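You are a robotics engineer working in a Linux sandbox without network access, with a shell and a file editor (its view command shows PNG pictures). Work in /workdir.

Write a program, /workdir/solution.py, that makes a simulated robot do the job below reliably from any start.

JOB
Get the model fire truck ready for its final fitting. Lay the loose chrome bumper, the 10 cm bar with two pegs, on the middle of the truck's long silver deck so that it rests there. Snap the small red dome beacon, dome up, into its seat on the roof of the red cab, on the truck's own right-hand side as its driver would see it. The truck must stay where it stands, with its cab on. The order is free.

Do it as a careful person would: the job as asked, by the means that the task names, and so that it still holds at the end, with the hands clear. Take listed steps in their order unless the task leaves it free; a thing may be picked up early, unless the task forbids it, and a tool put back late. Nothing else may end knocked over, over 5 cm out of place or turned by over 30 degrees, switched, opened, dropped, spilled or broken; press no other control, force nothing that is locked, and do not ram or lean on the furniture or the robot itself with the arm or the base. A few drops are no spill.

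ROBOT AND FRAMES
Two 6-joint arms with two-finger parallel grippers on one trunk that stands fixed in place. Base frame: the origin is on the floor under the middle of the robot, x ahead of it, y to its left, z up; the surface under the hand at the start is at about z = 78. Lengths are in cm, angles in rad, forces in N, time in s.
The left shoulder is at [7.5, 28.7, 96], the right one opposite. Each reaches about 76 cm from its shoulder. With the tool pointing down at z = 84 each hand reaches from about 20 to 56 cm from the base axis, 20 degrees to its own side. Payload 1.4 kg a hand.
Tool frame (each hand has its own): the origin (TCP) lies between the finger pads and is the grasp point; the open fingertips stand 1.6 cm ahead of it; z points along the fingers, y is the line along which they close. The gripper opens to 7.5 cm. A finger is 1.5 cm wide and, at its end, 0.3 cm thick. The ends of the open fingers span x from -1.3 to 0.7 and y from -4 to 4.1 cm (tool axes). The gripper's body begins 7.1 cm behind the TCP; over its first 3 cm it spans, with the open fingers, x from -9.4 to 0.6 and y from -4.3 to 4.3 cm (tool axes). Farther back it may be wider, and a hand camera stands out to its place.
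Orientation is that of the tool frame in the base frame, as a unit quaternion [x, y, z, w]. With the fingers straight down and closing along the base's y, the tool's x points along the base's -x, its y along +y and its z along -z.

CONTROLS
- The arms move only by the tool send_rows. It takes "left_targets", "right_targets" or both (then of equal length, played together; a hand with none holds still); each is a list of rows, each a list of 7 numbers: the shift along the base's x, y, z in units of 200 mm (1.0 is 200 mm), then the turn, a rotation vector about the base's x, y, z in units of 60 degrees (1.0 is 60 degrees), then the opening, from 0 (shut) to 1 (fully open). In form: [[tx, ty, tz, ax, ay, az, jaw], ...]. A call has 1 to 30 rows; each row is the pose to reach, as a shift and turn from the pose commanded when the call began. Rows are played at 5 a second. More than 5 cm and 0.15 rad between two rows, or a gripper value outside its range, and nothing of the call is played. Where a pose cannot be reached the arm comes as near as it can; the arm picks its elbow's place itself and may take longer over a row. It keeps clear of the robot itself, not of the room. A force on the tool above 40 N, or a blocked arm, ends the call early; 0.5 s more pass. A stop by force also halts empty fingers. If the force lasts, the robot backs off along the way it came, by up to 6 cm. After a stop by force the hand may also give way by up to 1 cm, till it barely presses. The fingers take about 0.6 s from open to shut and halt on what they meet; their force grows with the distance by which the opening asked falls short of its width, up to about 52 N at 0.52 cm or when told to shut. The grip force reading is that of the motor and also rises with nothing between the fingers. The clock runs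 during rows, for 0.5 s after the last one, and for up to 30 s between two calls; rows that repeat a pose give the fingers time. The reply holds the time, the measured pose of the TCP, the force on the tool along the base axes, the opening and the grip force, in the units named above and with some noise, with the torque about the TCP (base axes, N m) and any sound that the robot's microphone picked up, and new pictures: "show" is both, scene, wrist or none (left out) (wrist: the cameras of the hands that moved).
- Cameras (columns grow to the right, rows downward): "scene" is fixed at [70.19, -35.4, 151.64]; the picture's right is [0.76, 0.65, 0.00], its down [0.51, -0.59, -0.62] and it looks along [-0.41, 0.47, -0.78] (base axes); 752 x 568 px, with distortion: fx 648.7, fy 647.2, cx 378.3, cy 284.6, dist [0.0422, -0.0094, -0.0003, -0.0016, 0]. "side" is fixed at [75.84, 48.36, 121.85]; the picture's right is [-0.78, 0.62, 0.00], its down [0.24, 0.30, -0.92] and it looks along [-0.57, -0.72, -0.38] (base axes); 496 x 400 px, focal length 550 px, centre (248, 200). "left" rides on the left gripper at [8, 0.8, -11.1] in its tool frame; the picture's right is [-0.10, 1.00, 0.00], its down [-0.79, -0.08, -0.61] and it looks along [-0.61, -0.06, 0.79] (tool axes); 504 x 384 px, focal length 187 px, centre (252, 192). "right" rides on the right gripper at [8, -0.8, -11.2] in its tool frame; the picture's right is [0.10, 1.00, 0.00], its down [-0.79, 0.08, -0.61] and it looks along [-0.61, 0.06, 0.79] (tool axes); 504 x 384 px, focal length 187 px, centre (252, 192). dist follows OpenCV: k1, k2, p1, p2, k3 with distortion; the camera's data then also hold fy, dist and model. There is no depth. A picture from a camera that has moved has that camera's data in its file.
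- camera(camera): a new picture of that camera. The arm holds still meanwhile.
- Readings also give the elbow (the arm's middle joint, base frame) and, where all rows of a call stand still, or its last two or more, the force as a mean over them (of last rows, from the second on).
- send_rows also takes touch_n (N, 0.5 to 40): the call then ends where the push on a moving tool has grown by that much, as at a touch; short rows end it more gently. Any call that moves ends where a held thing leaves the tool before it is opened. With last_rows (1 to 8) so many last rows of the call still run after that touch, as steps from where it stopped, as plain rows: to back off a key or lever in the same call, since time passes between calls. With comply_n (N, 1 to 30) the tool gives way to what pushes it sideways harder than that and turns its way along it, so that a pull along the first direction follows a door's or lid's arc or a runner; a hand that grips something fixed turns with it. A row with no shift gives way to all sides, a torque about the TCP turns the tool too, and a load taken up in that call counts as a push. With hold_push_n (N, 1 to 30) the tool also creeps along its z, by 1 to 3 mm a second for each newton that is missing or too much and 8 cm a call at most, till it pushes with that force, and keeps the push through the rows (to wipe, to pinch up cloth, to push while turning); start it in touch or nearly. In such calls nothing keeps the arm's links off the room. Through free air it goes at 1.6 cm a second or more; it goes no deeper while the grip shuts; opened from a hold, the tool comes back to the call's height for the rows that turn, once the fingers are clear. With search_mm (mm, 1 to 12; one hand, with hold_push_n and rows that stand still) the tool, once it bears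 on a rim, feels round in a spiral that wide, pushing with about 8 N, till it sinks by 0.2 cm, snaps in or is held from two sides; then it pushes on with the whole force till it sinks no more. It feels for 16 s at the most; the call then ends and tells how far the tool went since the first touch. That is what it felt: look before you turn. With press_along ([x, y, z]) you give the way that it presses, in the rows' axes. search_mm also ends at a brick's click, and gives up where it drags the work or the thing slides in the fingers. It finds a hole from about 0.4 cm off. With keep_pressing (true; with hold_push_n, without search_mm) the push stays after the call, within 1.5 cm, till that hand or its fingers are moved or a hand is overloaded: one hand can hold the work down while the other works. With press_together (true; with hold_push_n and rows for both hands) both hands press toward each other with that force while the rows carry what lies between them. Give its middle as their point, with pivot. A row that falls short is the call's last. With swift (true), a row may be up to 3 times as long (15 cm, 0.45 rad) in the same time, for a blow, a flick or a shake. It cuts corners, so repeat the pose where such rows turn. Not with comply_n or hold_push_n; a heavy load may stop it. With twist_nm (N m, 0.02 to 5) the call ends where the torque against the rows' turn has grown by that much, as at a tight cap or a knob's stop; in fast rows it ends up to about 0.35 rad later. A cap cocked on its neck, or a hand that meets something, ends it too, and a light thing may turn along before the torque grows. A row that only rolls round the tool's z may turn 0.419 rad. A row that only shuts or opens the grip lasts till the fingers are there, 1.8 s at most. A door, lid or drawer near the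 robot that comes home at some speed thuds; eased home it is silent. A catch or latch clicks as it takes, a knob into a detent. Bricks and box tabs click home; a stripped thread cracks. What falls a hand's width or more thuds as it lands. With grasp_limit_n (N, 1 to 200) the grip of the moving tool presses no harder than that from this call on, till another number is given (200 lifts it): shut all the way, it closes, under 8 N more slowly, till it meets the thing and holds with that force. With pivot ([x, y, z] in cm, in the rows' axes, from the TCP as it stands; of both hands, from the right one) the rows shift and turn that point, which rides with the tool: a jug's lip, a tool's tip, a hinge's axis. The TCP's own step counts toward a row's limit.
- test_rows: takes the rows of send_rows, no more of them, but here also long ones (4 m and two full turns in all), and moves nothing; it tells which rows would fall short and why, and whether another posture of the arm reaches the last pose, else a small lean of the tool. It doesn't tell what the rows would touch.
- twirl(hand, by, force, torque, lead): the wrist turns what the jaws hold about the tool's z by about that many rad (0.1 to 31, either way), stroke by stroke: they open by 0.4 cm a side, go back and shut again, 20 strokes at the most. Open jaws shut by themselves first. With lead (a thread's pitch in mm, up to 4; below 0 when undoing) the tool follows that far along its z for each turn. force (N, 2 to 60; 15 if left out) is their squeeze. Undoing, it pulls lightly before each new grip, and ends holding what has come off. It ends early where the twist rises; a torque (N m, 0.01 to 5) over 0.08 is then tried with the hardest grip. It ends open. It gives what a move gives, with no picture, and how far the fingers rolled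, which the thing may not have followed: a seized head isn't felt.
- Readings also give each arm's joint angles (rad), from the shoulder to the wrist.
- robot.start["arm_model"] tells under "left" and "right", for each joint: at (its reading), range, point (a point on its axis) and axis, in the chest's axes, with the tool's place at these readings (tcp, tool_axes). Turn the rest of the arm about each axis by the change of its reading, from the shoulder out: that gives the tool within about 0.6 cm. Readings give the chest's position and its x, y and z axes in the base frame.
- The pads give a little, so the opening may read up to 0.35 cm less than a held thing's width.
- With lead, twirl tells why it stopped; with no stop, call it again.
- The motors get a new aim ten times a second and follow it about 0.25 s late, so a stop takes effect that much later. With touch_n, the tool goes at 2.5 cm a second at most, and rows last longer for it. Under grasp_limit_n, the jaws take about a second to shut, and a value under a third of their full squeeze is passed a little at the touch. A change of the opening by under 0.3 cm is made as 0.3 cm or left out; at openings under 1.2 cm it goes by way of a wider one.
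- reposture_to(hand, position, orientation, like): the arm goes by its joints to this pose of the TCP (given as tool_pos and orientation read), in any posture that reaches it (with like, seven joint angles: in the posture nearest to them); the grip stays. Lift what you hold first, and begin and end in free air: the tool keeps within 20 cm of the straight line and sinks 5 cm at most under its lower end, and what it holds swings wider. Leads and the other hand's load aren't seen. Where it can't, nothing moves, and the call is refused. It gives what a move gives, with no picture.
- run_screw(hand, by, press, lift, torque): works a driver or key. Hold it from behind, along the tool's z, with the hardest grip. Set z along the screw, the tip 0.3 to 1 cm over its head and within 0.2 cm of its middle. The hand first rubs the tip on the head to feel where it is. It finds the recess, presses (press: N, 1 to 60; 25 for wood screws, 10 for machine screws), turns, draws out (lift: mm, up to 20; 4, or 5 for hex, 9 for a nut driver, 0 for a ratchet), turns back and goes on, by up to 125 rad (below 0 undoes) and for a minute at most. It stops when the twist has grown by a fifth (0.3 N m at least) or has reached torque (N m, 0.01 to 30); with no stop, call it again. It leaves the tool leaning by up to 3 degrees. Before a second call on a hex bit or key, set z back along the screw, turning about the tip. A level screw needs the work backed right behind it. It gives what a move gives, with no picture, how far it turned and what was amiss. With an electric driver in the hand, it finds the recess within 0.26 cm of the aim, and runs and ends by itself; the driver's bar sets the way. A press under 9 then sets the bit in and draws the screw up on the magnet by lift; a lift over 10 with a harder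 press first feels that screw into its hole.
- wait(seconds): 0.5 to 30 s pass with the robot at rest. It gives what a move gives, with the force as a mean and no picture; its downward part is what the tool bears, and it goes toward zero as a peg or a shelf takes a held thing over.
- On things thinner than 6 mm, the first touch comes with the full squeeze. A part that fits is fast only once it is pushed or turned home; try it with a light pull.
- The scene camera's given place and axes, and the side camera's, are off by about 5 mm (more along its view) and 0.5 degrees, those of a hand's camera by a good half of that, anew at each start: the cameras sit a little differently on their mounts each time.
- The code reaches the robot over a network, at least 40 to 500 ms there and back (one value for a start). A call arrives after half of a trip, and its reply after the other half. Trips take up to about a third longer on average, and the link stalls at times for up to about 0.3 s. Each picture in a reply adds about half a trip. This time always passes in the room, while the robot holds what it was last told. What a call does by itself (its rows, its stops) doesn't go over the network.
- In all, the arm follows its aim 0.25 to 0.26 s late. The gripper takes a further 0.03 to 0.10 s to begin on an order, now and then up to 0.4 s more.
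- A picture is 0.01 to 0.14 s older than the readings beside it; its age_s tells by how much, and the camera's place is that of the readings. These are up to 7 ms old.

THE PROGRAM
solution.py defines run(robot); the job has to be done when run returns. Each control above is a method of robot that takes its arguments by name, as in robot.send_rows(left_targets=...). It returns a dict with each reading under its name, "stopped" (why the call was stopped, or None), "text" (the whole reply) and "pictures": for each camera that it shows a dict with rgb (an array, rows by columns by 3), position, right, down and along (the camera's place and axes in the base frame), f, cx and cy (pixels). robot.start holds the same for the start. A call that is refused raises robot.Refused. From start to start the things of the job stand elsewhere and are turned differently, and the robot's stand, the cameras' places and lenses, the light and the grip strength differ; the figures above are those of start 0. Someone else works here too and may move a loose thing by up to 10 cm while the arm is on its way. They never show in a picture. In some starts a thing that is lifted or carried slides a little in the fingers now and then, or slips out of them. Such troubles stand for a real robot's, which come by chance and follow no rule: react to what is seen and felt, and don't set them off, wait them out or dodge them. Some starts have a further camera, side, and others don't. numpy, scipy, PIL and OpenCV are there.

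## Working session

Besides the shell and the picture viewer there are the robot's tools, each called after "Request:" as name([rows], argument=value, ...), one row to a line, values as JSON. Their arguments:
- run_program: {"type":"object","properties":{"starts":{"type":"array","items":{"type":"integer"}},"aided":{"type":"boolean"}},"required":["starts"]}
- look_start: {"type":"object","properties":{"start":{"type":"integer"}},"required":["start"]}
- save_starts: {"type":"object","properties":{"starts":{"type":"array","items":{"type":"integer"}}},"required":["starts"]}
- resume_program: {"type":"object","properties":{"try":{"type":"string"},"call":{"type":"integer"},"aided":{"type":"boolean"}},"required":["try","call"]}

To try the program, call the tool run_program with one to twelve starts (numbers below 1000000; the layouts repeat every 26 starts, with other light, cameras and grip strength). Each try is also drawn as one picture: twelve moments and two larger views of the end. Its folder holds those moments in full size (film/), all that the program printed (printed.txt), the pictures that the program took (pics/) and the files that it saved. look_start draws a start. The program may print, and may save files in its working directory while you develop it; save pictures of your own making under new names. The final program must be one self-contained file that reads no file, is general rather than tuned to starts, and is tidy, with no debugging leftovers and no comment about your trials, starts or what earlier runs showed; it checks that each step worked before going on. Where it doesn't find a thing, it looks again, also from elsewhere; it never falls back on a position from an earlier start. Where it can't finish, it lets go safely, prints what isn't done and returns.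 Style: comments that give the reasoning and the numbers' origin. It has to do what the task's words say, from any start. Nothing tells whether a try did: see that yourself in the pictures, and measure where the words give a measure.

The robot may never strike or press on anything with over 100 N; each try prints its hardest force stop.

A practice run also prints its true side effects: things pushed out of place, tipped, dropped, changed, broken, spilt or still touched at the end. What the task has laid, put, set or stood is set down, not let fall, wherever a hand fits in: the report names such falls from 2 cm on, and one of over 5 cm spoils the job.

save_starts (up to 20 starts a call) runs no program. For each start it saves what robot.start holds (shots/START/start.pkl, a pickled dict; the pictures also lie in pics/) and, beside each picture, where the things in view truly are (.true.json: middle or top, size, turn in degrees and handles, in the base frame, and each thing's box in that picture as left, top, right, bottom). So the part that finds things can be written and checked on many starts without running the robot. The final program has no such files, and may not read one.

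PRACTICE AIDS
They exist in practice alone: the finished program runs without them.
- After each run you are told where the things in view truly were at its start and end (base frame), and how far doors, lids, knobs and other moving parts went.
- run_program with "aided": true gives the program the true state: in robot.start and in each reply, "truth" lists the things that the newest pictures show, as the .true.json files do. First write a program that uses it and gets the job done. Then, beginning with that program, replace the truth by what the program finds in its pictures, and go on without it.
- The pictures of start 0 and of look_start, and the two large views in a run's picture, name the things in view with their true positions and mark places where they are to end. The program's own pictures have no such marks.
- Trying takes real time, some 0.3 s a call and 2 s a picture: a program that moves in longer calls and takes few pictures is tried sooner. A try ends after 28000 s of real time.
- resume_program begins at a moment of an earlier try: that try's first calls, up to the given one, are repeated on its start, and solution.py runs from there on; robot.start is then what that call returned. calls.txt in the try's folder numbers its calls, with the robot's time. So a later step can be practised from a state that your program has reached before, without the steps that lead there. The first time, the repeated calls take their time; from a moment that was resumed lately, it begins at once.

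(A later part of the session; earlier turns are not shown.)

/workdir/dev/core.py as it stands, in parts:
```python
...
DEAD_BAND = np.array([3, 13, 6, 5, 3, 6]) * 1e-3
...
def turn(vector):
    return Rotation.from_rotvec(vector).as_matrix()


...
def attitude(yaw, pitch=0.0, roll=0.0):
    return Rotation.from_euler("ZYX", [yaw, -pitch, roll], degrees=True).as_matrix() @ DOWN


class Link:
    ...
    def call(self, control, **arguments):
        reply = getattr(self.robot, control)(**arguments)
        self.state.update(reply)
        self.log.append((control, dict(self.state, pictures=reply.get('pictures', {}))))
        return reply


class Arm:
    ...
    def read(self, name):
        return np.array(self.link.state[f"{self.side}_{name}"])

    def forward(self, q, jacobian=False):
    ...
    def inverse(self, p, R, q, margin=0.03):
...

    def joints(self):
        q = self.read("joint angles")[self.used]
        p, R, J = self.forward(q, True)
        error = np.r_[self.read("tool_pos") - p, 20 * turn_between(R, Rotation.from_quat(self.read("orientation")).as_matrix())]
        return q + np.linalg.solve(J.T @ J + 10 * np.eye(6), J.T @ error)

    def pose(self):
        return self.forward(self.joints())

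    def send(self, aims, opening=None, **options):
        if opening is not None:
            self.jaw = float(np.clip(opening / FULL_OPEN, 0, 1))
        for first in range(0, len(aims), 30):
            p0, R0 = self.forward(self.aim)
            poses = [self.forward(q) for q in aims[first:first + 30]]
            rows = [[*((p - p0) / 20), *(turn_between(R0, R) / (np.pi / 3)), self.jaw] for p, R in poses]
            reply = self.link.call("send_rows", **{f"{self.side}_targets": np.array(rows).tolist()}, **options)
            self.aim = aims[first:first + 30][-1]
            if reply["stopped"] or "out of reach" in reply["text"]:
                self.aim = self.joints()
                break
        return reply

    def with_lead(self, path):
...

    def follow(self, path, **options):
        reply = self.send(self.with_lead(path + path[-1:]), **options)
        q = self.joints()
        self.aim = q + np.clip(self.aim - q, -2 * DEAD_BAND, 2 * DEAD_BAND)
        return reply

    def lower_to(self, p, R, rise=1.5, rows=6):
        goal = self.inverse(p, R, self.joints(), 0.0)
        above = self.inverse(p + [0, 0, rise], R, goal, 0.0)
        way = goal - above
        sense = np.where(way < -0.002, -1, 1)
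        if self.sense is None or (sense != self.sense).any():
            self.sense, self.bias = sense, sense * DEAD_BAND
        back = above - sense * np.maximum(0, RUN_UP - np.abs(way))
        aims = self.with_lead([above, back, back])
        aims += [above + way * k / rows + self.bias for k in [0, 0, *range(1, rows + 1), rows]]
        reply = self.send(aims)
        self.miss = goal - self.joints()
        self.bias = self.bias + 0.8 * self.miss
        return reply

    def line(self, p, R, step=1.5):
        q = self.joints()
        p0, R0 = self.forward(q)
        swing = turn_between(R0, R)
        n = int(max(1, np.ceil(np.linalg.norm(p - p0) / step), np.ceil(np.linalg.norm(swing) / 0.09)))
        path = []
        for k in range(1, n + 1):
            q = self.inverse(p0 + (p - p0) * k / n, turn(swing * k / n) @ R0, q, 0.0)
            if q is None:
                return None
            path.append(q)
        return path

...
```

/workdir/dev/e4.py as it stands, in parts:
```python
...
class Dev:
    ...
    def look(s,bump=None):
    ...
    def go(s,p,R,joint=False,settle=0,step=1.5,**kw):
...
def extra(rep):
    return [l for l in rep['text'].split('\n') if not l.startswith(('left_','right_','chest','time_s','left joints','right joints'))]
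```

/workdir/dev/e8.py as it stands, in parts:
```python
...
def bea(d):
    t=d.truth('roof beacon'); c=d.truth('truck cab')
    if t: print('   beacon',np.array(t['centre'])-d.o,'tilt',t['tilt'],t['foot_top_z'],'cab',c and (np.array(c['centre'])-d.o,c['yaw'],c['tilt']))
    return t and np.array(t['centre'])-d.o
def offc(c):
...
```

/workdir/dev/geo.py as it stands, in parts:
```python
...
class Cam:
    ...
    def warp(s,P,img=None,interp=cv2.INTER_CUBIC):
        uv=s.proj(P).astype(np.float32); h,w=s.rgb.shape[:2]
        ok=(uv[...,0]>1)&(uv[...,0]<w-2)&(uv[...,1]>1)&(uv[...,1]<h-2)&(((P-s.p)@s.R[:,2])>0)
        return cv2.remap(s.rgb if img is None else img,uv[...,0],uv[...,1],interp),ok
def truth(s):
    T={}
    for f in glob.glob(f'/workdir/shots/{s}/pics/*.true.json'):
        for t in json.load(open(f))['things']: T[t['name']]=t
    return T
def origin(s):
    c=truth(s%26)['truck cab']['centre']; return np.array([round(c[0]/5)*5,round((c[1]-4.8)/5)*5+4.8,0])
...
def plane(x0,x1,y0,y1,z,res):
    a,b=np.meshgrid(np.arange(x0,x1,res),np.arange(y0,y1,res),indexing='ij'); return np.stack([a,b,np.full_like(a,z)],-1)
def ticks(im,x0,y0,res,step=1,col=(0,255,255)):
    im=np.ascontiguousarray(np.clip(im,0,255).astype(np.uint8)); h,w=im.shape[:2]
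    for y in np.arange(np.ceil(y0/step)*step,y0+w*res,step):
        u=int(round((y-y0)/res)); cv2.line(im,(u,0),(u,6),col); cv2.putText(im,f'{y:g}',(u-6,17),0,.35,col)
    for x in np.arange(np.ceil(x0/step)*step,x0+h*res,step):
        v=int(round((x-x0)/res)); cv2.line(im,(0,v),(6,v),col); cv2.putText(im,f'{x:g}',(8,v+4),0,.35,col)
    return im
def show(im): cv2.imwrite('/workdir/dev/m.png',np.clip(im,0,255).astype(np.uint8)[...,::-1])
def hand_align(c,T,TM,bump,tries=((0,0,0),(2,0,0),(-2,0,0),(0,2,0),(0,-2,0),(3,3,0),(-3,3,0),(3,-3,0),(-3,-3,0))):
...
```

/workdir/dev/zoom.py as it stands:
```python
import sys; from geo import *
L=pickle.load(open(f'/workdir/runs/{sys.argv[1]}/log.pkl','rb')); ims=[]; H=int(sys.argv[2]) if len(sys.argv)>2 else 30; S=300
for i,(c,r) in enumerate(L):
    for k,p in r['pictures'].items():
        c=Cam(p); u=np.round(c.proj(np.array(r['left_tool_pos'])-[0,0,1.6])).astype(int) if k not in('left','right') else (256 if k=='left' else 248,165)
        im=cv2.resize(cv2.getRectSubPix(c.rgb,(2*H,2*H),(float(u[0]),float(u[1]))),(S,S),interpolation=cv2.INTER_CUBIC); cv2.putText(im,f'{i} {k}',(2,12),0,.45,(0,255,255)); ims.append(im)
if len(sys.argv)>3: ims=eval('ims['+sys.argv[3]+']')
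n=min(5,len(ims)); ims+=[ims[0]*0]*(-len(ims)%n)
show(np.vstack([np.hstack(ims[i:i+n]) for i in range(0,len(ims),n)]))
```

```bash
cd /workdir/dev; python3 - <<'E'
s=open('core.py').read()
i=s.index('    def joints('); j=s.index('    def send(')
s=s[:i]+'''    def joints(self):
        return self.read("joint angles")[self.used]

    def pose(self):
        return self.read("tool_pos"), Rotation.from_quat(self.read("orientation")).as_matrix()

'''+s[j:]
i=s.index('    def lower_to('); j=s.index('    def line(')
s=s[:i]+'''    def run_up(self, q, scale=1.0):
        J = self.forward(q, True)[2]
        way = np.array([10, 45, 30, 0, 0, 25]) * 1e-3 * scale
        way[3:5] = np.linalg.lstsq(J[:2, 3:5], -J[:2] @ way, rcond=None)[0]
        return way

    def shifted(self, q, shift):
        J = self.forward(q, True)[2][:3]
        return q + np.linalg.pinv(J) @ shift

    def slide_in(self, aim, way, rows=4, **options):
        back = aim - way - 2 * np.sign(way) * DEAD_BAND
        aims = [(self.aim + back) / 2, back, back] + [aim - way * (1 - k / rows) for k in [*range(rows + 1), rows]]
        return self.send(aims, **options)

'''+s[j:]
open('core.py','w').write(s)
E
cat > e9.py <<'E'
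def run(robot):
    d=Dev(robot); a=d.a; out=open('o.txt','w'); a.jaw=2.5/7.5
    p,R=a.pose(); a.follow(a.line(p+[0,0,1],R)); p,R=a.pose()
    q=a.joints(); rng=np.random.default_rng(0)
    for scale,rows in ((1,2),(1,4),(1,8),(.5,2),(.5,4),(.25,1),(.25,2)):
        way=a.run_up(q,scale); aim=q+np.sign(way)*DEAD_BAND; E=[]
        for k in range(10):
            t=rng.normal(size=3)*.05
            a.slide_in(a.shifted(aim,t),way,rows); E.append(10*(a.read('tool_pos')-p-t))
        E=np.array(E); print(scale,rows,np.round(way*1000),'mean',E.mean(0),'sd',E[1:].std(0),file=out); print(np.round(E.T-E.mean(0)[:,None],1),file=out)
E
cat core.py e4.py e9.py > ../solution.py
```

```text
(no output)
```

Request:
resume_program(try="007_start5", call=14)

```text
start 5: the program ran to its end; ended at 183 s after 71 calls; force stops 0; side effects: none; picture: runs/013_start5/film.png
truly, at the start (base frame, cm): chrome bumper middle [51.8, -8.2, 79.4], turned 76.0 degrees; truck deck top [40.2, -3.8, 83.8], turned -90.0 degrees; truck cab middle [40.0, 14.8, 83.8], turned -90.0 degrees; boom rest middle [40.0, 7.3, 85.1], turned -90.0 degrees; front left wheel middle [35.8, 12.5, 80.1], turned to -0.0 degrees (shut 0.0, open 360.0); front right wheel middle [44.2, 12.5, 80.1], turned to -0.0 degrees (shut 0.0, open 360.0); model fire truck middle [39.9, -2.9, 82.1], turned -90.0 degrees; roof beacon middle [52.0, 12.0, 78.6], turned -90.0 degrees; rear left wheel middle [36.5, -15.4, 80.1], turned to -0.0 degrees (shut 0.0, open 360.0); rear right wheel middle [43.4, -15.4, 80.1], turned to -0.0 degrees (shut 0.0, open 360.0); wax tin middle [60.5, -43.0, 78.7], turned -90.0 degrees; dusting brush middle [55.7, -63.4, 78.5], turned -89.0 degrees; cement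 brush middle [59.5, -61.1, 78.3], turned -92.0 degrees; wide paint brush middle [63.0, -61.2, 78.4], turned -86.0 degrees
truly, at the end (base frame, cm): chrome bumper middle [51.8, -8.2, 79.4], turned 76.0 degrees; truck deck top [40.2, -3.8, 83.8], turned -90.0 degrees; truck cab middle [40.0, 14.8, 83.8], turned -90.0 degrees; roof beacon middle [52.0, 12.0, 78.6], turned -90.0 degrees; front right wheel middle [44.2, 12.5, 80.1], turned to -0.0 degrees (shut 0.0, open 360.0); boom rest middle [40.0, 7.3, 85.1], turned -90.0 degrees; model fire truck middle [39.9, -2.9, 82.1], turned -90.0 degrees; rear right wheel middle [43.4, -15.4, 80.1], turned to -0.0 degrees (shut 0.0, open 360.0); rear left wheel middle [36.5, -15.4, 80.1], turned to -0.0 degrees (shut 0.0, open 360.0); model fire axe middle [83.1, -6.2, 78.4], turned -90.0 degrees; paper towel middle [88.3, 9.6, 78.3], its own corners [[77.6, 22.6, 78.3], [78.6, -4.1, 78.7], [99.0, -4.0, 78.3], [98.1, 23.5, 78.3]], 100% lying open; model fire axe middle [83.7, -6.9, 78.4], turned -90.0 degrees; tub lid middle [84.9, 30.5, 78.6], turned -90.0 degrees; paper towel middle [90.3, 10.6, 78.4], its own corners [[80.8, 24.3, 78.4], [79.3, -2.7, 78.4], [99.7, -3.6, 78.4], [101.0, 24.7, 78.3]], 100% lying open; model fire axe middle [85.2, -8.5, 78.4], turned -90.0 degrees; model fire axe middle [85.7, -9.3, 78.4], turned -90.0 degrees
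truly, parts that move: front left wheel turns from 0 (shut) to 360 (open) degrees: -0 at the start, -0 to -0 on the way, -0 at the end; front right wheel turns from 0 (shut) to 360 (open) degrees: -0 at the start, -0 to -0 on the way, -0 at the end; rear left wheel turns from 0 (shut) to 360 (open) degrees: -0 at the start, -0 to -0 on the way, -0 at the end; rear right wheel turns from 0 (shut) to 360 (open) degrees: -0 at the start, -0 to -0 on the way, -0 at the end
```

```bash
cd /workdir; cat runs/013*/o.txt
```

```text
1 2 [ 10.  45.  30. -58.  31.  25.] mean [ 0.87 -1.53  6.07] sd [0.47 0.57 1.11]
[[ 0.5 -0.  -0.7 -0.2  0.2  0.2  0.8 -0.8 -0.2  0.3]
 [-0.4 -0.1  0.1  0.9  0.3  0.3 -0.8  0.8 -0.7 -0.3]
 [ 1.3  1.2 -0.6 -1.1 -1.1  1.2  1.1 -1.9  0.6 -0.6]]
1 4 [ 10.  45.  30. -58.  31.  25.] mean [ 0.58 -2.04  5.91] sd [0.8  0.3  0.99]
[[-0.5 -0.3  0.1 -0.6  0.6  1.9  0.2 -1.  -0.6  0.1]
 [ 0.  -0.3  0.1  0.6 -0.1 -0.3 -0.3  0.4 -0.2 -0.1]
 [-0.3  0.1  0.3 -1.3  0.8  1.6  1.2 -1.4 -0.5 -0.4]]
1 8 [ 10.  45.  30. -58.  31.  25.] mean [ 0.21 -1.76  5.4 ] sd [0.65 0.43 1.32]
[[ 0.6 -1.   0.4  1.   0.5  0.4 -0.5 -0.3 -1.  -0.2]
 [-0.2  0.5 -0.7  0.  -0.  -0.7  0.2  0.4  0.4  0. ]
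 [ 1.4 -1.6  1.3  1.7  0.8  1.2 -1.3 -0.3 -1.6 -1.6]]
0.5 2 [  5.  22.  15. -29.  16.  12.] mean [ 0.65 -2.54  5.8 ] sd [0.65 0.4  1.29]
[[-0.6 -0.1  0.1  0.  -0.1  1.3  0.7  0.3 -1.2 -0.4]
 [ 0.2  0.1  0.  -0.   0.6 -0.2  0.1 -0.8  0.4 -0.4]
 [-2.5 -1.   1.8  1.1 -0.6  1.   1.5  1.4 -2.1 -0.5]]
0.5 4 [  5.  22.  15. -29.  16.  12.] mean [ 0.01 -2.13  5.06] sd [0.53 0.34 1.65]
[[-0.4  0.  -0.4  0.6 -0.6 -0.3  0.5  1.1 -0.4 -0.1]
 [ 0.   0.2 -0.1 -0.1 -0.  -0.3  0.  -0.7  0.6  0.3]
 [ 0.  -0.7 -1.5  2.5 -1.4  0.7  0.1  3.1 -1.1 -1.7]]
0.25 1 [  2.  11.   8. -15.   8.   6.] mean [ 1.   -2.37  6.68] sd [0.68 0.28 1.  ]
[[ 0.3  0.4  0.9 -0.4 -1.2 -0.2 -0.6 -0.5  0.8  0.6]
 [-0.2  0.4 -0.2  0.3  0.5 -0.3 -0.2 -0.2  0.  -0.3]
 [-0.2 -1.6  1.5 -0.2 -0.3 -0.6 -1.   0.2  1.3  0.9]]
0.25 2 [  2.  11.   8. -15.   8.   6.] mean [ 0.72 -2.79  6.4 ] sd [0.55 0.36 1.2 ]
[[ 0.4 -0.8 -0.4  0.2  0.  -0.7  0.   1.1  0.4 -0.2]
 [ 0.5  0.4 -0.4  0.4 -0.5  0.2 -0.3  0.1 -0.6  0.1]
 [ 0.5 -1.6 -0.1  0.4  0.2 -1.4  1.2  1.7  0.7 -1.8]]
```

```bash
cd /workdir/dev; python3 - <<'E'
s=open('e8.py').read()
open('e8.py','w').write(s[:s.index('def run(')])
E
cat > e10.py <<'E'
def run(robot):
    d=Dev(robot); a=d.a
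    try:
        d.o=geo.origin(5); bump=np.array([11.8,-23,79]); a.jaw=2.5/7.5
        d.dp=np.array([0.04,-.08,.13]); d.dR=turn(np.radians([-2.34,-.77,-.57]))
        R=attitude(-90,10); B=np.array([12.0,-2.8,78.]); tip=np.array([.35,0,1.6])
        p=B+[0,0,.35]-R@tip+d.o-d.dp; Rc=R@d.dR.T
        q=a.inverse(p+[0,0,.3],Rc,a.joints()); way=a.run_up(q,.35); aim=q+np.sign(way)*DEAD_BAND
        for k in range(25):
            a.slide_in(aim,way,2); c=geo.Cam(d.link.call('camera',camera='left')['pictures']['left'],d.o); uc,vc,e=offc(c); off=(uc-np.mean(e))*.077
            err=a.pose()[0]-p
            print(k,'err',err,'uv %.1f %.1f'%(uc,vc),np.array(e),'off %.3f'%off)
            if abs(off)<.025 and abs(err[2])<.1 and abs(err@R[:,0])<.12 and k>1: break
            step=-err-R[:,1]*(-err@R[:,1])+R[:,1]*np.clip(off,-.3,.3)
            aim=a.shifted(aim,step*(.8 if k<2 else .4))
        r=a.send([a.aim]*5,opening=0,grasp_limit_n=20); print(a.read('gripper_width'),a.read('grasp_force'),extra(r)); d.look(bump); bea(d)
        d.go(B+[0,0,3]-R@tip,R,step=.5); d.look(bump); bea(d)
    finally:
        pickle.dump(d.link.log,open('log.pkl','wb'))
E
cat core.py e4.py e8.py e10.py > ../solution.py
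```

```text
(no output)
```

Request:
resume_program(try="007_start5", call=23, aided=true)

```text
start 5: the program ran to its end; ended at 62 s after 22 calls; force stops 0; side effects: beacon is still touched; picture: runs/014_start5/film.png
truly, at the start (base frame, cm): chrome bumper middle [51.8, -8.2, 79.4], turned 76.0 degrees; truck deck top [40.2, -3.8, 83.8], turned -90.0 degrees; truck cab middle [40.0, 14.8, 83.8], turned -90.0 degrees; boom rest middle [40.0, 7.3, 85.1], turned -90.0 degrees; front left wheel middle [35.8, 12.5, 80.1], turned to -0.0 degrees (shut 0.0, open 360.0); front right wheel middle [44.2, 12.5, 80.1], turned to -0.0 degrees (shut 0.0, open 360.0); model fire truck middle [39.9, -2.9, 82.1], turned -90.0 degrees; roof beacon middle [52.0, 12.0, 78.6], turned -90.0 degrees; rear left wheel middle [36.5, -15.4, 80.1], turned to -0.0 degrees (shut 0.0, open 360.0); rear right wheel middle [43.4, -15.4, 80.1], turned to -0.0 degrees (shut 0.0, open 360.0); wax tin middle [60.5, -43.0, 78.7], turned -90.0 degrees; dusting brush middle [55.7, -63.4, 78.5], turned -89.0 degrees; cement brush middle [59.5, -61.1, 78.3], turned -92.0 degrees; wide paint brush middle [63.0, -61.2, 78.4], turned -86.0 degrees
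truly, at the end (base frame, cm): chrome bumper middle [51.8, -8.2, 79.4], turned 76.0 degrees; truck deck top [40.2, -3.8, 83.8], turned -90.0 degrees; truck cab middle [40.0, 14.8, 83.8], turned -90.0 degrees; roof beacon middle [51.7, 12.0, 80.9], turned -90.0 degrees; front right wheel middle [44.2, 12.5, 80.1], turned to -0.0 degrees (shut 0.0, open 360.0); boom rest middle [40.0, 7.3, 85.1], turned -90.0 degrees; model fire truck middle [39.9, -2.9, 82.1], turned -90.0 degrees; rear right wheel middle [43.4, -15.4, 80.1], turned to -0.0 degrees (shut 0.0, open 360.0); rear left wheel middle [36.5, -15.4, 80.1], turned to -0.0 degrees (shut 0.0, open 360.0); model fire axe middle [83.1, -6.2, 78.4], turned -90.0 degrees; paper towel middle [88.3, 9.6, 78.3], its own corners [[77.6, 22.6, 78.3], [78.6, -4.1, 78.7], [99.0, -4.0, 78.3], [98.1, 23.5, 78.3]], 100% lying open; model fire axe middle [83.7, -6.9, 78.4], turned -90.0 degrees; tub lid middle [84.9, 30.5, 78.6], turned -90.0 degrees; paper towel middle [90.3, 10.6, 78.4], its own corners [[80.8, 24.3, 78.4], [79.3, -2.7, 78.4], [99.7, -3.6, 78.4], [101.0, 24.7, 78.3]], 100% lying open; model fire axe middle [85.2, -8.5, 78.4], turned -90.0 degrees; model fire axe middle [85.7, -9.3, 78.4], turned -90.0 degrees
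truly, parts that move: front left wheel turns from 0 (shut) to 360 (open) degrees: -0 at the start, -0 to -0 on the way, -0 at the end; front right wheel turns from 0 (shut) to 360 (open) degrees: -0 at the start, -0 to -0 on the way, -0 at the end; rear left wheel turns from 0 (shut) to 360 (open) degrees: -0 at the start, -0 to -0 on the way, -0 at the end; rear right wheel turns from 0 (shut) to 360 (open) degrees: -0 at the start, -0 to -0 on the way, -0 at the end
0 err [-0.06  0.03 -0.17] uv 252.4 174.0 [241.12 266.48] off -0.111
1 err [-0.08 -0.01  0.02] uv 252.3 172.1 [233.43 266.28] off 0.189
2 err [ 0.03 -0.02  0.08] uv 251.1 170.9 [233.14 266.08] off 0.118
3 err [ 0.   -0.02 -0.03] uv 250.9 172.6 [232.88 265.98] off 0.114
4 err [ 0.1  -0.03  0.03] uv 250.3 170.9 [232.84 265.81] off 0.076
5 err [ 0.15 -0.05 -0.01] uv 250.1 171.9 [232.95 265.73] off 0.056
6 err [ 0.21 -0.06  0.11] uv 248.7 170.3 [233.36 265.6 ] off -0.061
7 err [ 0.07  0.01 -0.12] uv 250.6 173.3 [232.56 265.92] off 0.106
8 err [ 0.17 -0.07  0.  ] uv 249.4 172.1 [233.08 265.6 ] off 0.003
0.79 35.9 []
   look q 0.93 dp [ 0.01 -0.17  0.13] dR [-2.38 -0.73 -0.49] true tcp [12.03 -2.89 79.78]
   beacon [11.9 -2.8 78.6] tilt 4 [78.0, 79.3] cab (array([ 0. ,  0. , 83.8]), -90.0, 0)
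go [12.   -2.87 82.64] err [-0.08  0.14 -0.55] [ 0.42  0.67 -0.1 ] F [-3.2  0.8 -2.2] w 0.78 None []
   look q 0.94 dp [-0.1  -0.26  0.08] dR [-2.32 -0.63 -0.41] true tcp [11.81 -2.82 82.03]
   beacon [11.7 -2.8 80.9] tilt 5 [80.3, 81.5] cab (array([ 0. ,  0. , 83.8]), -90.0, 0)
```

```bash
cd /workdir; cat runs/014*/printed.txt; cd dev; python3 zoom.py 014_start5 20 '-5:'
```

```text
0 err [-0.06  0.03 -0.17] uv 252.4 174.0 [241.12 266.48] off -0.111
1 err [-0.08 -0.01  0.02] uv 252.3 172.1 [233.43 266.28] off 0.189
2 err [ 0.03 -0.02  0.08] uv 251.1 170.9 [233.14 266.08] off 0.118
3 err [ 0.   -0.02 -0.03] uv 250.9 172.6 [232.88 265.98] off 0.114
4 err [ 0.1  -0.03  0.03] uv 250.3 170.9 [232.84 265.81] off 0.076
5 err [ 0.15 -0.05 -0.01] uv 250.1 171.9 [232.95 265.73] off 0.056
6 err [ 0.21 -0.06  0.11] uv 248.7 170.3 [233.36 265.6 ] off -0.061
7 err [ 0.07  0.01 -0.12] uv 250.6 173.3 [232.56 265.92] off 0.106
8 err [ 0.17 -0.07  0.  ] uv 249.4 172.1 [233.08 265.6 ] off 0.003
0.79 35.9 []
   look q 0.93 dp [ 0.01 -0.17  0.13] dR [-2.38 -0.73 -0.49] true tcp [12.03 -2.89 79.78]
   beacon [11.9 -2.8 78.6] tilt 4 [78.0, 79.3] cab (array([ 0. ,  0. , 83.8]), -90.0, 0)
go [12.   -2.87 82.64] err [-0.08  0.14 -0.55] [ 0.42  0.67 -0.1 ] F [-3.2  0.8 -2.2] w 0.78 None []
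   look q 0.94 dp [-0.1  -0.26  0.08] dR [-2.32 -0.63 -0.41] true tcp [11.81 -2.82 82.03]
   beacon [11.7 -2.8 80.9] tilt 5 [80.3, 81.5] cab (array([ 0. ,  0. , 83.8]), -90.0, 0)
```

View /workdir/dev/m.png

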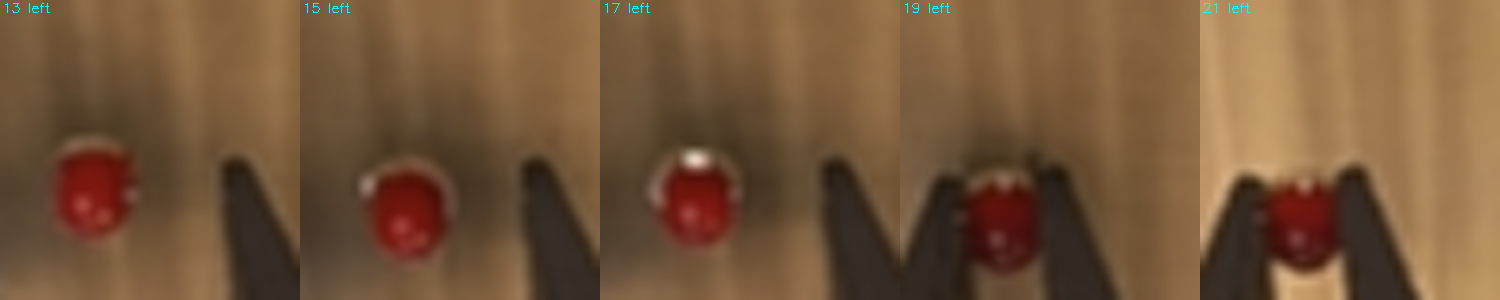

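```bash
cd /workdir/dev; cat > e11.py <<'E'
def run(robot):
    d=Dev(robot); a=d.a
    try:
        d.o=geo.origin(5); bump=np.array([11.8,-23,79]); a.jaw=0
        d.dp=np.array([-.1,-.26,.08]); d.dR=turn(np.radians([-2.32,-.63,-.41]))
        R=attitude(-90,10); off=np.array([.1,0,1.15])
        for P in ([8.5,-2.8,86.5],[6.5,-2,90.5],[2.7,-1.6,90.5]): d.go(P+off,R)
        d.look(bump); bea(d)
        for P in ([2.7,-1.6,89.5],[1.7,-1.6,89.5],[2.7,-2.6,89.2],[2.7,-1.6,88.8]): d.go(P+off,R,step=.5); d.look(bump); bea(d)
        d.link.call('camera',camera='side'); d.link.call('camera',camera='scene')
    finally:
        pickle.dump(d.link.log,open('log.pkl','wb'))
E
cat core.py e4.py e8.py e11.py > ../solution.py; tail -3 ../runs/014*/calls.txt
```

```text
43 58.1 s camera
44 62.1 s send_rows
45 62.2 s camera
```

Request:
resume_program(try="014_start5", call=45, aided=true)

```text
start 5: the program ran to its end; ended at 82 s after 14 calls; force stops 0; side effects: beacon is still touched; picture: runs/015_start5/film.png
truly, at the start (base frame, cm): chrome bumper middle [51.8, -8.2, 79.4], turned 76.0 degrees; truck deck top [40.2, -3.8, 83.8], turned -90.0 degrees; truck cab middle [40.0, 14.8, 83.8], turned -90.0 degrees; boom rest middle [40.0, 7.3, 85.1], turned -90.0 degrees; front left wheel middle [35.8, 12.5, 80.1], turned to -0.0 degrees (shut 0.0, open 360.0); front right wheel middle [44.2, 12.5, 80.1], turned to -0.0 degrees (shut 0.0, open 360.0); model fire truck middle [39.9, -2.9, 82.1], turned -90.0 degrees; roof beacon middle [52.0, 12.0, 78.6], turned -90.0 degrees; rear left wheel middle [36.5, -15.4, 80.1], turned to -0.0 degrees (shut 0.0, open 360.0); rear right wheel middle [43.4, -15.4, 80.1], turned to -0.0 degrees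 (shut 0.0, open 360.0); wax tin middle [60.5, -43.0, 78.7], turned -90.0 degrees; dusting brush middle [55.7, -63.4, 78.5], turned -89.0 degrees; cement brush middle [59.5, -61.1, 78.3], turned -92.0 degrees; wide paint brush middle [63.0, -61.2, 78.4], turned -86.0 degrees
truly, at the end (base frame, cm): chrome bumper middle [51.8, -8.2, 79.4], turned 76.0 degrees; truck deck top [40.2, -3.8, 83.8], turned -90.0 degrees; truck cab middle [40.0, 14.8, 83.8], turned -90.0 degrees; roof beacon middle [42.6, 13.0, 88.8], turned -91.0 degrees; boom rest middle [40.0, 7.3, 85.1], turned -90.0 degrees; front right wheel middle [44.2, 12.5, 80.1], turned to -0.0 degrees (shut 0.0, open 360.0); model fire truck middle [39.9, -2.9, 82.1], turned -90.0 degrees; rear right wheel middle [43.4, -15.4, 80.1], turned to -0.0 degrees (shut 0.0, open 360.0); rear left wheel middle [36.5, -15.4, 80.1], turned to -0.0 degrees (shut 0.0, open 360.0); wax tin middle [60.5, -43.0, 78.7], turned -90.0 degrees
truly, parts that move: front left wheel turns from 0 (shut) to 360 (open) degrees: -0 at the start, -0 to -0 on the way, -0 at the end; front right wheel turns from 0 (shut) to 360 (open) degrees: -0 at the start, -0 to -0 on the way, -0 at the end; rear left wheel turns from 0 (shut) to 360 (open) degrees: -0 at the start, -0 to -0 on the way, -0 at the end; rear right wheel turns from 0 (shut) to 360 (open) degrees: -0 at the start, -0 to -0 on the way, -0 at the end; magnifier head turns from -15 (shut) to 60 (open) degrees: -0 at the start, -0 to -0 on the way, -0 at the end
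go [ 8.6  -2.8  87.65] err [ 0.25 -0.01  0.74] [-0.53 -0.98 -0.03] F [ 4.5 -1.  -0.3] w 0.78 None []
go [ 6.6  -2.   91.65] err [ 0.28 -0.09  0.69] [-0.62 -1.06 -0.02] F [ 5.9 -1.4 -0.2] w 0.78 None []
go [ 2.8  -1.6  91.65] err [0.16 0.02 0.65] [-0.54 -0.83 -0.2 ] F [ 7.5 -1.7  0.2] w 0.78 None []
   look q 0.95 dp [ 0.05 -0.27  0.22] dR [-2.32 -0.87 -0.59] true tcp [ 3.11 -1.59 92.44]
   beacon [ 3.  -1.5 91.3] tilt 4 [90.6, 91.9] cab (array([ 0. ,  0. , 83.8]), -90.0, 0)
go [ 2.8  -1.6  90.65] err [0.09 0.07 0.36] [-0.45 -0.64 -0.05] F [-3.5  1.9  0.1] w 0.78 None []
   look q 0.95 dp [ 0.04 -0.26  0.25] dR [-2.4  -0.91 -0.59] true tcp [ 2.88 -1.52 91.04]
   beacon [ 2.8 -1.5 89.9] tilt 4 [89.3, 90.5] cab (array([ 0. ,  0. , 83.8]), -90.0, 0)
go [ 1.8  -1.6  90.65] err [0.08 0.01 0.6 ] [-0.58 -0.81 -0.18] F [ 5.  -1.9  0.5] w 0.78 None []
   look q 0.94 dp [ 0.04 -0.27  0.21] dR [-2.33 -0.91 -0.57] true tcp [ 1.88 -1.6  91.21]
   beacon [ 1.8 -1.6 90.1] tilt 4 [89.5, 90.7] cab (array([ 0. ,  0. , 83.8]), -90.0, 0)
go [ 2.8  -2.6  90.35] err [-0.07  0.    0.57] [-0.33 -0.35 -0.25] F [-4.7  3.3 -1.8] w 0.78 None []
   look q 0.95 dp [ 0.03 -0.26  0.21] dR [-2.38 -1.   -0.57] true tcp [ 2.72 -2.59 90.92]
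   beacon [ 2.6 -2.5 89.8] tilt 4 [89.1, 90.4] cab (array([ 0. ,  0. , 83.8]), -90.0, 0)
go [ 2.8  -1.6  89.95] err [-0.04 -0.05  0.02] [-0.01 -0.15 -0.18] F [ 2.2 -1.7  1. ] w 0.78 None []
   look q 0.95 dp [-0.06 -0.46  0.2 ] dR [-2.27 -0.93 -0.37] true tcp [ 2.67 -1.85 89.96]
   beacon [ 2.6 -1.8 88.8] tilt 4 [88.2, 89.4] cab (array([ 0. ,  0. , 83.8]), -90.0, 0)
```

```bash
cd /workdir/dev; python3 zoom.py 015_start5 30 ':5'
```

```text
(no output)
```

View /workdir/dev/m.png

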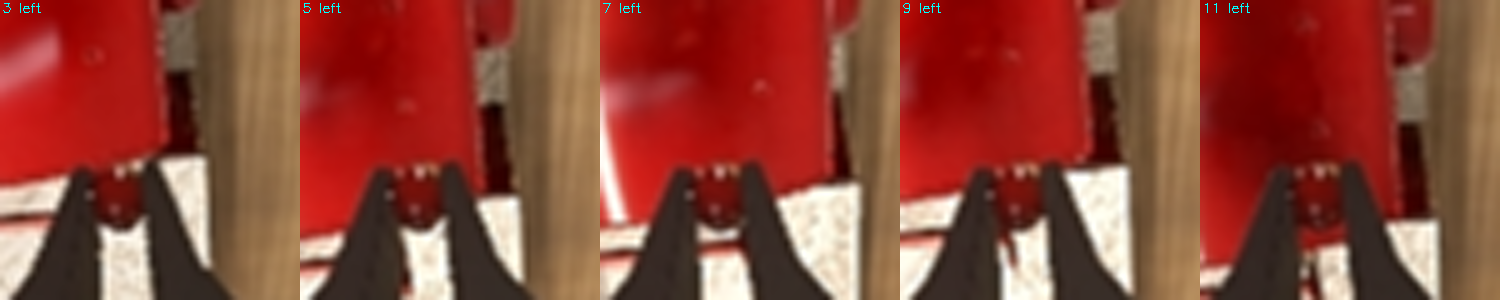

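```bash
cd /workdir/dev; python3 - <<'E'
s=open('core.py').read()
i=s.index('    def follow('); j=s.index('    def run_up(')
s=s[:i]+'''    def follow(self, path, **options):
        before = self.joints()
        aims = self.with_lead(path + path[-1:])
        reply = self.send(aims, **options)
        q = self.joints()
        lead = np.clip(self.aim - q, -1.5 * DEAD_BAND, 1.5 * DEAD_BAND)
        self.aim = q + np.where((np.abs(q - before) > 0.02) & (reply["stopped"] is None), aims[-1] - path[-1], lead)
        return reply

'''+s[j:]
open('core.py','w').write(s)
E
cat > e12.py <<'E'
def servo(d,target,R,bump,tol=.05,tolz=.15,n=15):
    a=d.a; off=np.array([.08,-.03,1.14]); p=np.array(target)+off+d.o
    q=a.inverse(p-d.dp+[0,0,.3],R@d.dR.T,a.joints()); way=a.run_up(q,.35); aim=q+np.sign(way)*DEAD_BAND
    for k in range(n):
        a.slide_in(aim,way,2)
        sys.stdout=open('/dev/null','w'); d.look(bump); sys.stdout=sys.__stdout__
        err=a.pose()[0]+d.dp-p
        if np.linalg.norm(err[:2])<tol and abs(err[2])<tolz: break
        aim=a.shifted(aim,-err*(.8 if k<2 else .4))
    print('servo',k,'at',err+target)
def run(robot):
    d=Dev(robot); a=d.a
    try:
        d.o=geo.origin(5); bump=np.array([11.8,-23,79]); a.jaw=0
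        d.dp=np.array([-.06,-.46,.2]); d.dR=turn(np.radians([-2.27,-.93,-.37]))
        R=attitude(-90,10); off=np.array([.1,0,1.15])
        for x in (2.1,2.3,2.5,2.7):
            d.go(np.array([x,-1.6,89.5])+off,R,step=.5); d.go(np.array([x,-1.6,88.8])+off,R,step=.3)
            servo(d,[x,-1.6,88.3],R,bump); bea(d)
            r=a.send([a.aim]*12,hold_push_n=12,press_along=[0,0,-1]); print('PRESS',r['stopped'],a.read('wrist_force'),extra(r)); a.aim=a.joints()
            d.look(bump); bea(d)
            if 'click' in r['text']: break
    finally:
        pickle.dump(d.link.log,open('log.pkl','wb'))
E
cat core.py e4.py e8.py e12.py > ../solution.py; tail -3 ../runs/015*/calls.txt
```

```text
57 79.5 s camera
58 81.3 s camera
59 81.4 s camera
```

Request:
resume_program(try="015_start5", call=57, aided=true)

```text
start 5: the program ran to its end; ended at 240 s after 90 calls; force stops 0; side effects: cab is still touched; beacon is still touched; picture: runs/016_start5/film.png
truly, at the start (base frame, cm): chrome bumper middle [51.8, -8.2, 79.4], turned 76.0 degrees; truck deck top [40.2, -3.8, 83.8], turned -90.0 degrees; truck cab middle [40.0, 14.8, 83.8], turned -90.0 degrees; boom rest middle [40.0, 7.3, 85.1], turned -90.0 degrees; front left wheel middle [35.8, 12.5, 80.1], turned to -0.0 degrees (shut 0.0, open 360.0); front right wheel middle [44.2, 12.5, 80.1], turned to -0.0 degrees (shut 0.0, open 360.0); model fire truck middle [39.9, -2.9, 82.1], turned -90.0 degrees; roof beacon middle [52.0, 12.0, 78.6], turned -90.0 degrees; rear left wheel middle [36.5, -15.4, 80.1], turned to -0.0 degrees (shut 0.0, open 360.0); rear right wheel middle [43.4, -15.4, 80.1], turned to -0.0 degrees (shut 0.0, open 360.0); wax tin middle [60.5, -43.0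, 78.7], turned -90.0 degrees; dusting brush middle [55.7, -63.4, 78.5], turned -89.0 degrees; cement brush middle [59.5, -61.1, 78.3], turned -92.0 degrees; wide paint brush middle [63.0, -61.2, 78.4], turned -86.0 degrees
truly, at the end (base frame, cm): chrome bumper middle [51.8, -8.2, 79.4], turned 76.0 degrees; truck deck top [40.2, -4.0, 83.8], turned -90.0 degrees; truck cab middle [39.9, 14.6, 83.8], turned -89.0 degrees; roof beacon middle [42.7, 13.2, 88.0], turned -90.0 degrees; boom rest middle [40.0, 7.1, 85.1], turned -90.0 degrees; front right wheel middle [44.2, 12.3, 80.1], turned to 5.7 degrees (shut 0.0, open 360.0); model fire truck middle [39.9, -3.1, 82.1], turned -90.0 degrees; rear right wheel middle [43.4, -15.6, 80.1], turned to 4.4 degrees (shut 0.0, open 360.0); rear left wheel middle [36.5, -15.6, 80.1], turned to 4.2 degrees (shut 0.0, open 360.0); wax tin middle [60.5, -43.0, 78.7], turned -90.0 degrees
truly, parts that move: front left wheel turns from 0 (shut) to 360 (open) degrees: -0 at the start, -0 to -0 on the way, -0 at the end; front right wheel turns from 0 (shut) to 360 (open) degrees: -0 at the start, -0 to 5.8 on the way, 5.7 at the end; rear left wheel turns from 0 (shut) to 360 (open) degrees: -0 at the start, -0 to 4.2 on the way, 4.2 at the end; rear right wheel turns from 0 (shut) to 360 (open) degrees: -0 at the start, -0 to 4.6 on the way, 4.4 at the end; magnifier head turns from -15 (shut) to 60 (open) degrees: -0 at the start, -0 to -0 on the way, -0 at the end
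go [ 2.2  -1.6  90.65] err [ 0.02  0.23 -0.09] [ 0.22  0.28 -0.03] F [ 4.2 -2.2  0.2] w 0.78 None []
go [ 2.2  -1.6  89.95] err [ 0.14 -0.08  0.24] [-0.35 -0.44  0.04] F [ 7.  -2.5  0.1] w 0.78 None []
servo 4 at [ 2.11 -1.56 88.26]
   beacon [ 2.  -1.6 88.3] tilt 4 [87.6, 88.9] cab (array([ 0. ,  0. , 83.8]), -90.0, 0)
PRESS None [ 3.  -1.5 12.2] []
   look q 0.93 dp [ 0.03 -0.3   0.29] dR [-2.43 -1.02 -0.55] true tcp [ 2.23 -1.85 89.22]
   beacon [ 2.1 -1.8 88.1] tilt 4 [87.4, 88.7] cab (array([ 0. , -0.2, 83.8]), -90.0, 0)
go [ 2.4  -1.6  90.65] err [ 0.26 -0.05 -1.4 ] [ 0.29 -0.69 -0.17] F [-4.   1.3  3.9] w 0.78 None []
go [ 2.4  -1.6  89.95] err [ 0.07  0.07 -0.64] [ 0.3  -0.19 -0.05] F [-2.3  0.4  0.3] w 0.78 None []
servo 12 at [ 2.33 -1.62 88.35]
   beacon [ 2.3 -1.6 88.3] tilt 4 [87.7, 89.0] cab (array([-0.1, -0.1, 83.8]), -90.0, 0)
PRESS None [ 0.   0.4 10.1] []
   look q 0.94 dp [ 0.05 -0.23  0.29] dR [-2.44 -0.99 -0.6 ] true tcp [ 2.47 -1.64 89.18]
   beacon [ 2.4 -1.6 88. ] tilt 3 [87.4, 88.6] cab (array([-0.1, -0.1, 83.8]), -90.0, 0)
go [ 2.6  -1.6  90.65] err [-0.03  0.08 -1.42] [ 0.41  0.52 -0.21] F [-4.5  1.2  4.1] w 0.79 None []
go [ 2.6  -1.6  89.95] err [-0.02  0.06 -0.68] [0.51 0.64 0.27] F [ 2.2 -0.3  2.7] w 0.78 None []
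servo 9 at [ 2.51 -1.58 88.23]
   beacon [ 2.5 -1.6 88.2] tilt 4 [87.6, 88.8] cab (array([-0.1, -0.1, 83.8]), -89.0, 0)
PRESS None [ 4.  -2.  12.2] []
   look q 0.94 dp [ 0.05 -0.28  0.28] dR [-2.43 -0.96 -0.54] true tcp [ 2.59 -1.59 89.13]
   beacon [ 2.5 -1.6 88. ] tilt 3 [87.4, 88.6] cab (array([-0.1, -0.2, 83.8]), -89.0, 0)
go [ 2.8  -1.6  90.65] err [-0.11  0.1  -1.45] [0.54 0.67 0.53] F [-5.5  2.   4.5] w 0.79 None []
go [ 2.8  -1.6  89.95] err [-0.06  0.06 -0.67] [ 0.2   0.47 -0.02] F [ 2.7 -1.6  0.2] w 0.78 None []
servo 8 at [ 2.67 -1.61 88.36]
   beacon [ 2.6 -1.6 88.3] tilt 3 [87.7, 89.0] cab (array([-0.1, -0.2, 83.8]), -89.0, 0)
PRESS None [ 3.5 -1.2 12.2] []
   look q 0.94 dp [-0.01 -0.29  0.3 ] dR [-2.4  -0.99 -0.54] true tcp [ 2.78 -1.64 89.13]
   beacon [ 2.7 -1.6 88. ] tilt 3 [87.4, 88.6] cab (array([-0.1, -0.2, 83.8]), -89.0, 0)
```

```bash
cd /workdir/dev; cat > poses.py <<'E'
from geo import *
import os
def run_cams(run,s,idx=None,side='left'):
    f=f'/workdir/dev/cams2_{run}_{side}.pkl'
    L=pickle.load(open(f'/workdir/runs/{run}/log.pkl','rb'))
    done=pickle.load(open(f,'rb')) if os.path.exists(f) else {}
    T,TM,_=pickle.load(open('/workdir/dev/ortho.pkl','rb')); o=origin(s); bump=np.array(truth(s%26)['chrome bumper']['centre'])-o
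    out={}; dR=np.eye(3)
    for i,e in enumerate(L):
        r=e[1] if isinstance(e,tuple) else e
        if side not in r.get('pictures',{}) or (idx is not None and i not in idx): continue
        c=Cam(r['pictures'][side],o); tcp=np.array(r[side+'_tool_pos'])-o
        if i not in done:
            c.R=dR@c.R; c.p=tcp+dR@(c.p-tcp); hand_align(c,T,TM,bump); done[i]=(c.p,c.R,c.q)
        c.p,c.R,c.q=done[i]; c.state=r
        if c.q>.8: dR=c.R@c.R0.T
        out[i]=c
    pickle.dump(done,open(f,'wb')); return out
E
cat > t1.py <<'E'
from poses import *
A=run_cams('015_start5',5); B=run_cams('005_start0',0,range(0,10))
print([(i,round(c.q,2)) for i,c in A.items()],[(i,round(c.q,2)) for i,c in B.items()])
ims=[]
for c in list(A.values())+list(B.values())[-5:]:
    P=plane(1,4.5,-3.5,2,87.4,.025); im,ok=c.warp(P); g=np.log(im.astype(np.float32)+8); g=g-cv2.GaussianBlur(g,(0,0),14)
    ims.append(ticks(128+g*500,1,-3.5,.025))
show(np.vstack([np.hstack(ims[:5]),np.hstack(ims[5:])]))
E
python3 t1.py
```

```text
[(3, 0.95), (5, 0.95), (7, 0.94), (9, 0.95), (11, 0.95)] [(1, 0.95), (2, 0.95), (3, 0.94), (4, 0.94), (5, 0.93), (6, 0.91), (7, 0.9), (8, 0.15), (9, 0.95)]
```

View /workdir/dev/m.png

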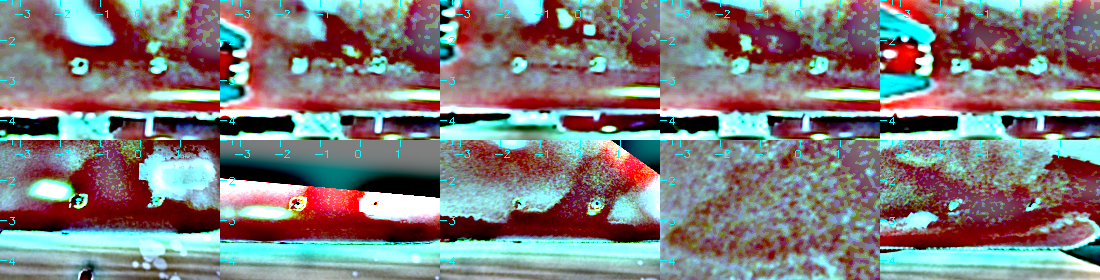

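```bash
cd /workdir/dev; python3 - <<'E'
s=open('e12.py').read()
open('e12.py','w').write(s[:s.index('def run(')])
E
cat > e13.py <<'E'
def run(robot):
    d=Dev(robot); a=d.a
    try:
        d.o=geo.origin(5); bump=np.array([11.8,-23,79]); a.jaw=0
        d.dp=np.array([-.06,-.46,.2]); d.dR=turn(np.radians([-2.27,-.93,-.37]))
        R=attitude(-90,10); off=np.array([.1,0,1.15]); sh=np.zeros(3)
        for y in (0.42,-1.52):
            d.go(np.array([2.65,y,91])+off,R,step=.5); d.go(np.array([2.65,y,88.8])+off,R,step=.3)
            servo(d,np.array([2.68,y,88.3])+sh,R,bump); bea(d)
            for F in (8,16,28):
                r=a.send([a.aim]*10,hold_push_n=F,press_along=[0,0,-1]); print('PRESS',F,r['stopped'],a.read('wrist_force'),extra(r))
                sys.stdout=open('/dev/null','w'); d.look(bump); sys.stdout=sys.__stdout__; bea(d)
                if 'click' in r['text']: return
            sh[:2]=(np.array(d.truth('truck cab')['centre'])-d.o)[:2]; a.aim=a.joints()
    finally:
        pickle.dump(d.link.log,open('log.pkl','wb'))
E
cat core.py e4.py e8.py e12.py e13.py > ../solution.py
```

```text
(no output)
```

Request:
resume_program(try="015_start5", call=57, aided=true)

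```text
start 5: the program ran to its end; ended at 185 s after 56 calls; force stops 0; side effects: truck was pushed out of place; cab is still touched; beacon is still touched; picture: runs/017_start5/film.png
truly, at the start (base frame, cm): chrome bumper middle [51.8, -8.2, 79.4], turned 76.0 degrees; truck deck top [40.2, -3.8, 83.8], turned -90.0 degrees; truck cab middle [40.0, 14.8, 83.8], turned -90.0 degrees; boom rest middle [40.0, 7.3, 85.1], turned -90.0 degrees; front left wheel middle [35.8, 12.5, 80.1], turned to -0.0 degrees (shut 0.0, open 360.0); front right wheel middle [44.2, 12.5, 80.1], turned to -0.0 degrees (shut 0.0, open 360.0); model fire truck middle [39.9, -2.9, 82.1], turned -90.0 degrees; roof beacon middle [52.0, 12.0, 78.6], turned -90.0 degrees; rear left wheel middle [36.5, -15.4, 80.1], turned to -0.0 degrees (shut 0.0, open 360.0); rear right wheel middle [43.4, -15.4, 80.1], turned to -0.0 degrees (shut 0.0, open 360.0); wax tin middle [60.5, -43.0, 78.7], turned -90.0 degrees; dusting brush middle [55.7, -63.4, 78.5], turned -89.0 degrees; cement brush middle [59.5, -61.1, 78.3], turned -92.0 degrees; wide paint brush middle [63.0, -61.2, 78.4], turned -86.0 degrees
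truly, at the end (base frame, cm): chrome bumper middle [51.8, -8.2, 79.4], turned 76.0 degrees; truck deck top [39.6, -6.1, 86.3], turned -92.0 degrees; truck cab middle [40.0, 12.2, 83.4], turned -91.0 degrees; roof beacon middle [42.7, 13.2, 87.5], turned -89.0 degrees; boom rest middle [39.8, 5.2, 85.9], turned -92.0 degrees; front right wheel middle [44.2, 9.3, 80.1], turned to 94.5 degrees (shut 0.0, open 360.0); model fire truck middle [39.3, -5.5, 84.4], turned -92.0 degrees; rear left wheel middle [35.4, -17.9, 84.5], turned to -5.0 degrees (shut 0.0, open 360.0); rear right wheel middle [42.3, -18.2, 84.5], turned to -2.8 degrees (shut 0.0, open 360.0); wax tin middle [60.5, -43.0, 78.7], turned -90.0 degrees
truly, parts that move: front left wheel turns from 0 (shut) to 360 (open) degrees: -0 at the start, -0 to -0 on the way, -0 at the end; front right wheel turns from 0 (shut) to 360 (open) degrees: -0 at the start, -0 to 94.5 on the way, 94.5 at the end; rear left wheel turns from 0 (shut) to 360 (open) degrees: -0 at the start, -5.4 to -0 on the way, -5 at the end; rear right wheel turns from 0 (shut) to 360 (open) degrees: -0 at the start, -4 to 0.6 on the way, -2.8 at the end
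go [ 2.75  0.42 92.15] err [-0.05  0.25 -0.16] [ 0.38  0.42 -0.37] F [-0.1 -0.8 -1.9] w 0.78 None []
go [ 2.75  0.42 89.95] err [ 0.09 -0.05 -0.19] [ 0.07 -0.02  0.24] F [ 1.4 -1.4  1.7] w 0.78 None []
servo 4 at [ 2.64  0.4  88.31]
   beacon [ 2.6  0.4 88.3] tilt 4 [87.7, 88.9] cab (array([ 0. ,  0. , 83.8]), -90.0, 0)
PRESS 8 None [ 4.  -2.2  8.4] []
   beacon [ 2.8  0.3 87.9] tilt 4 [87.3, 88.5] cab (array([ 0. , -0.1, 83.7]), -90.0, 2)
PRESS 16 None [ 1.7 -1.1 15.7] []
   beacon [ 2.8  0.5 87.5] tilt 3 [86.9, 88.1] cab (array([ 0. , -0.4, 83.4]), -90.0, 9)
PRESS 28 None [-2.2  1.2 25.8] []
   beacon [ 2.8  0.5 87.5] tilt 1 [86.9, 88.1] cab (array([ 0.1, -0.4, 83.4]), -90.0, 9)
go [ 2.75 -1.52 92.15] err [ 0.2   0.16 -3.37] [0.39 0.56 0.16] F [-3.5  3.1 10.4] w 0.78 None []
go [ 2.75 -1.52 89.95] err [ 0.18 -0.32 -0.93] [-0.43  0.22 -0.11] F [1.  0.2 4.9] w 0.78 None []
servo 14 at [ 2.65 -1.81 88.02]
   beacon [ 2.6 -1.8 88. ] tilt 4 [87.4, 88.7] cab (array([-0.1, -2.2, 83.8]), -91.0, 0)
PRESS 8 None [ 5.9 -2.9  8.6] []
   beacon [ 2.6 -1.8 88. ] tilt 4 [87.3, 88.6] cab (array([-0.1, -2.2, 83.8]), -91.0, 0)
PRESS 16 None [ 2.5 -1.6 15.4] []
   beacon [ 2.6 -1.7 87.5] tilt 3 [86.8, 88.1] cab (array([-0.1, -2.6, 83.4]), -91.0, 9)
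PRESS 28 None [-1.6  1.4 26. ] []
   beacon [ 2.7 -1.6 87.5] tilt 2 [86.8, 88.1] cab (array([ 0. , -2.6, 83.4]), -91.0, 9)
```

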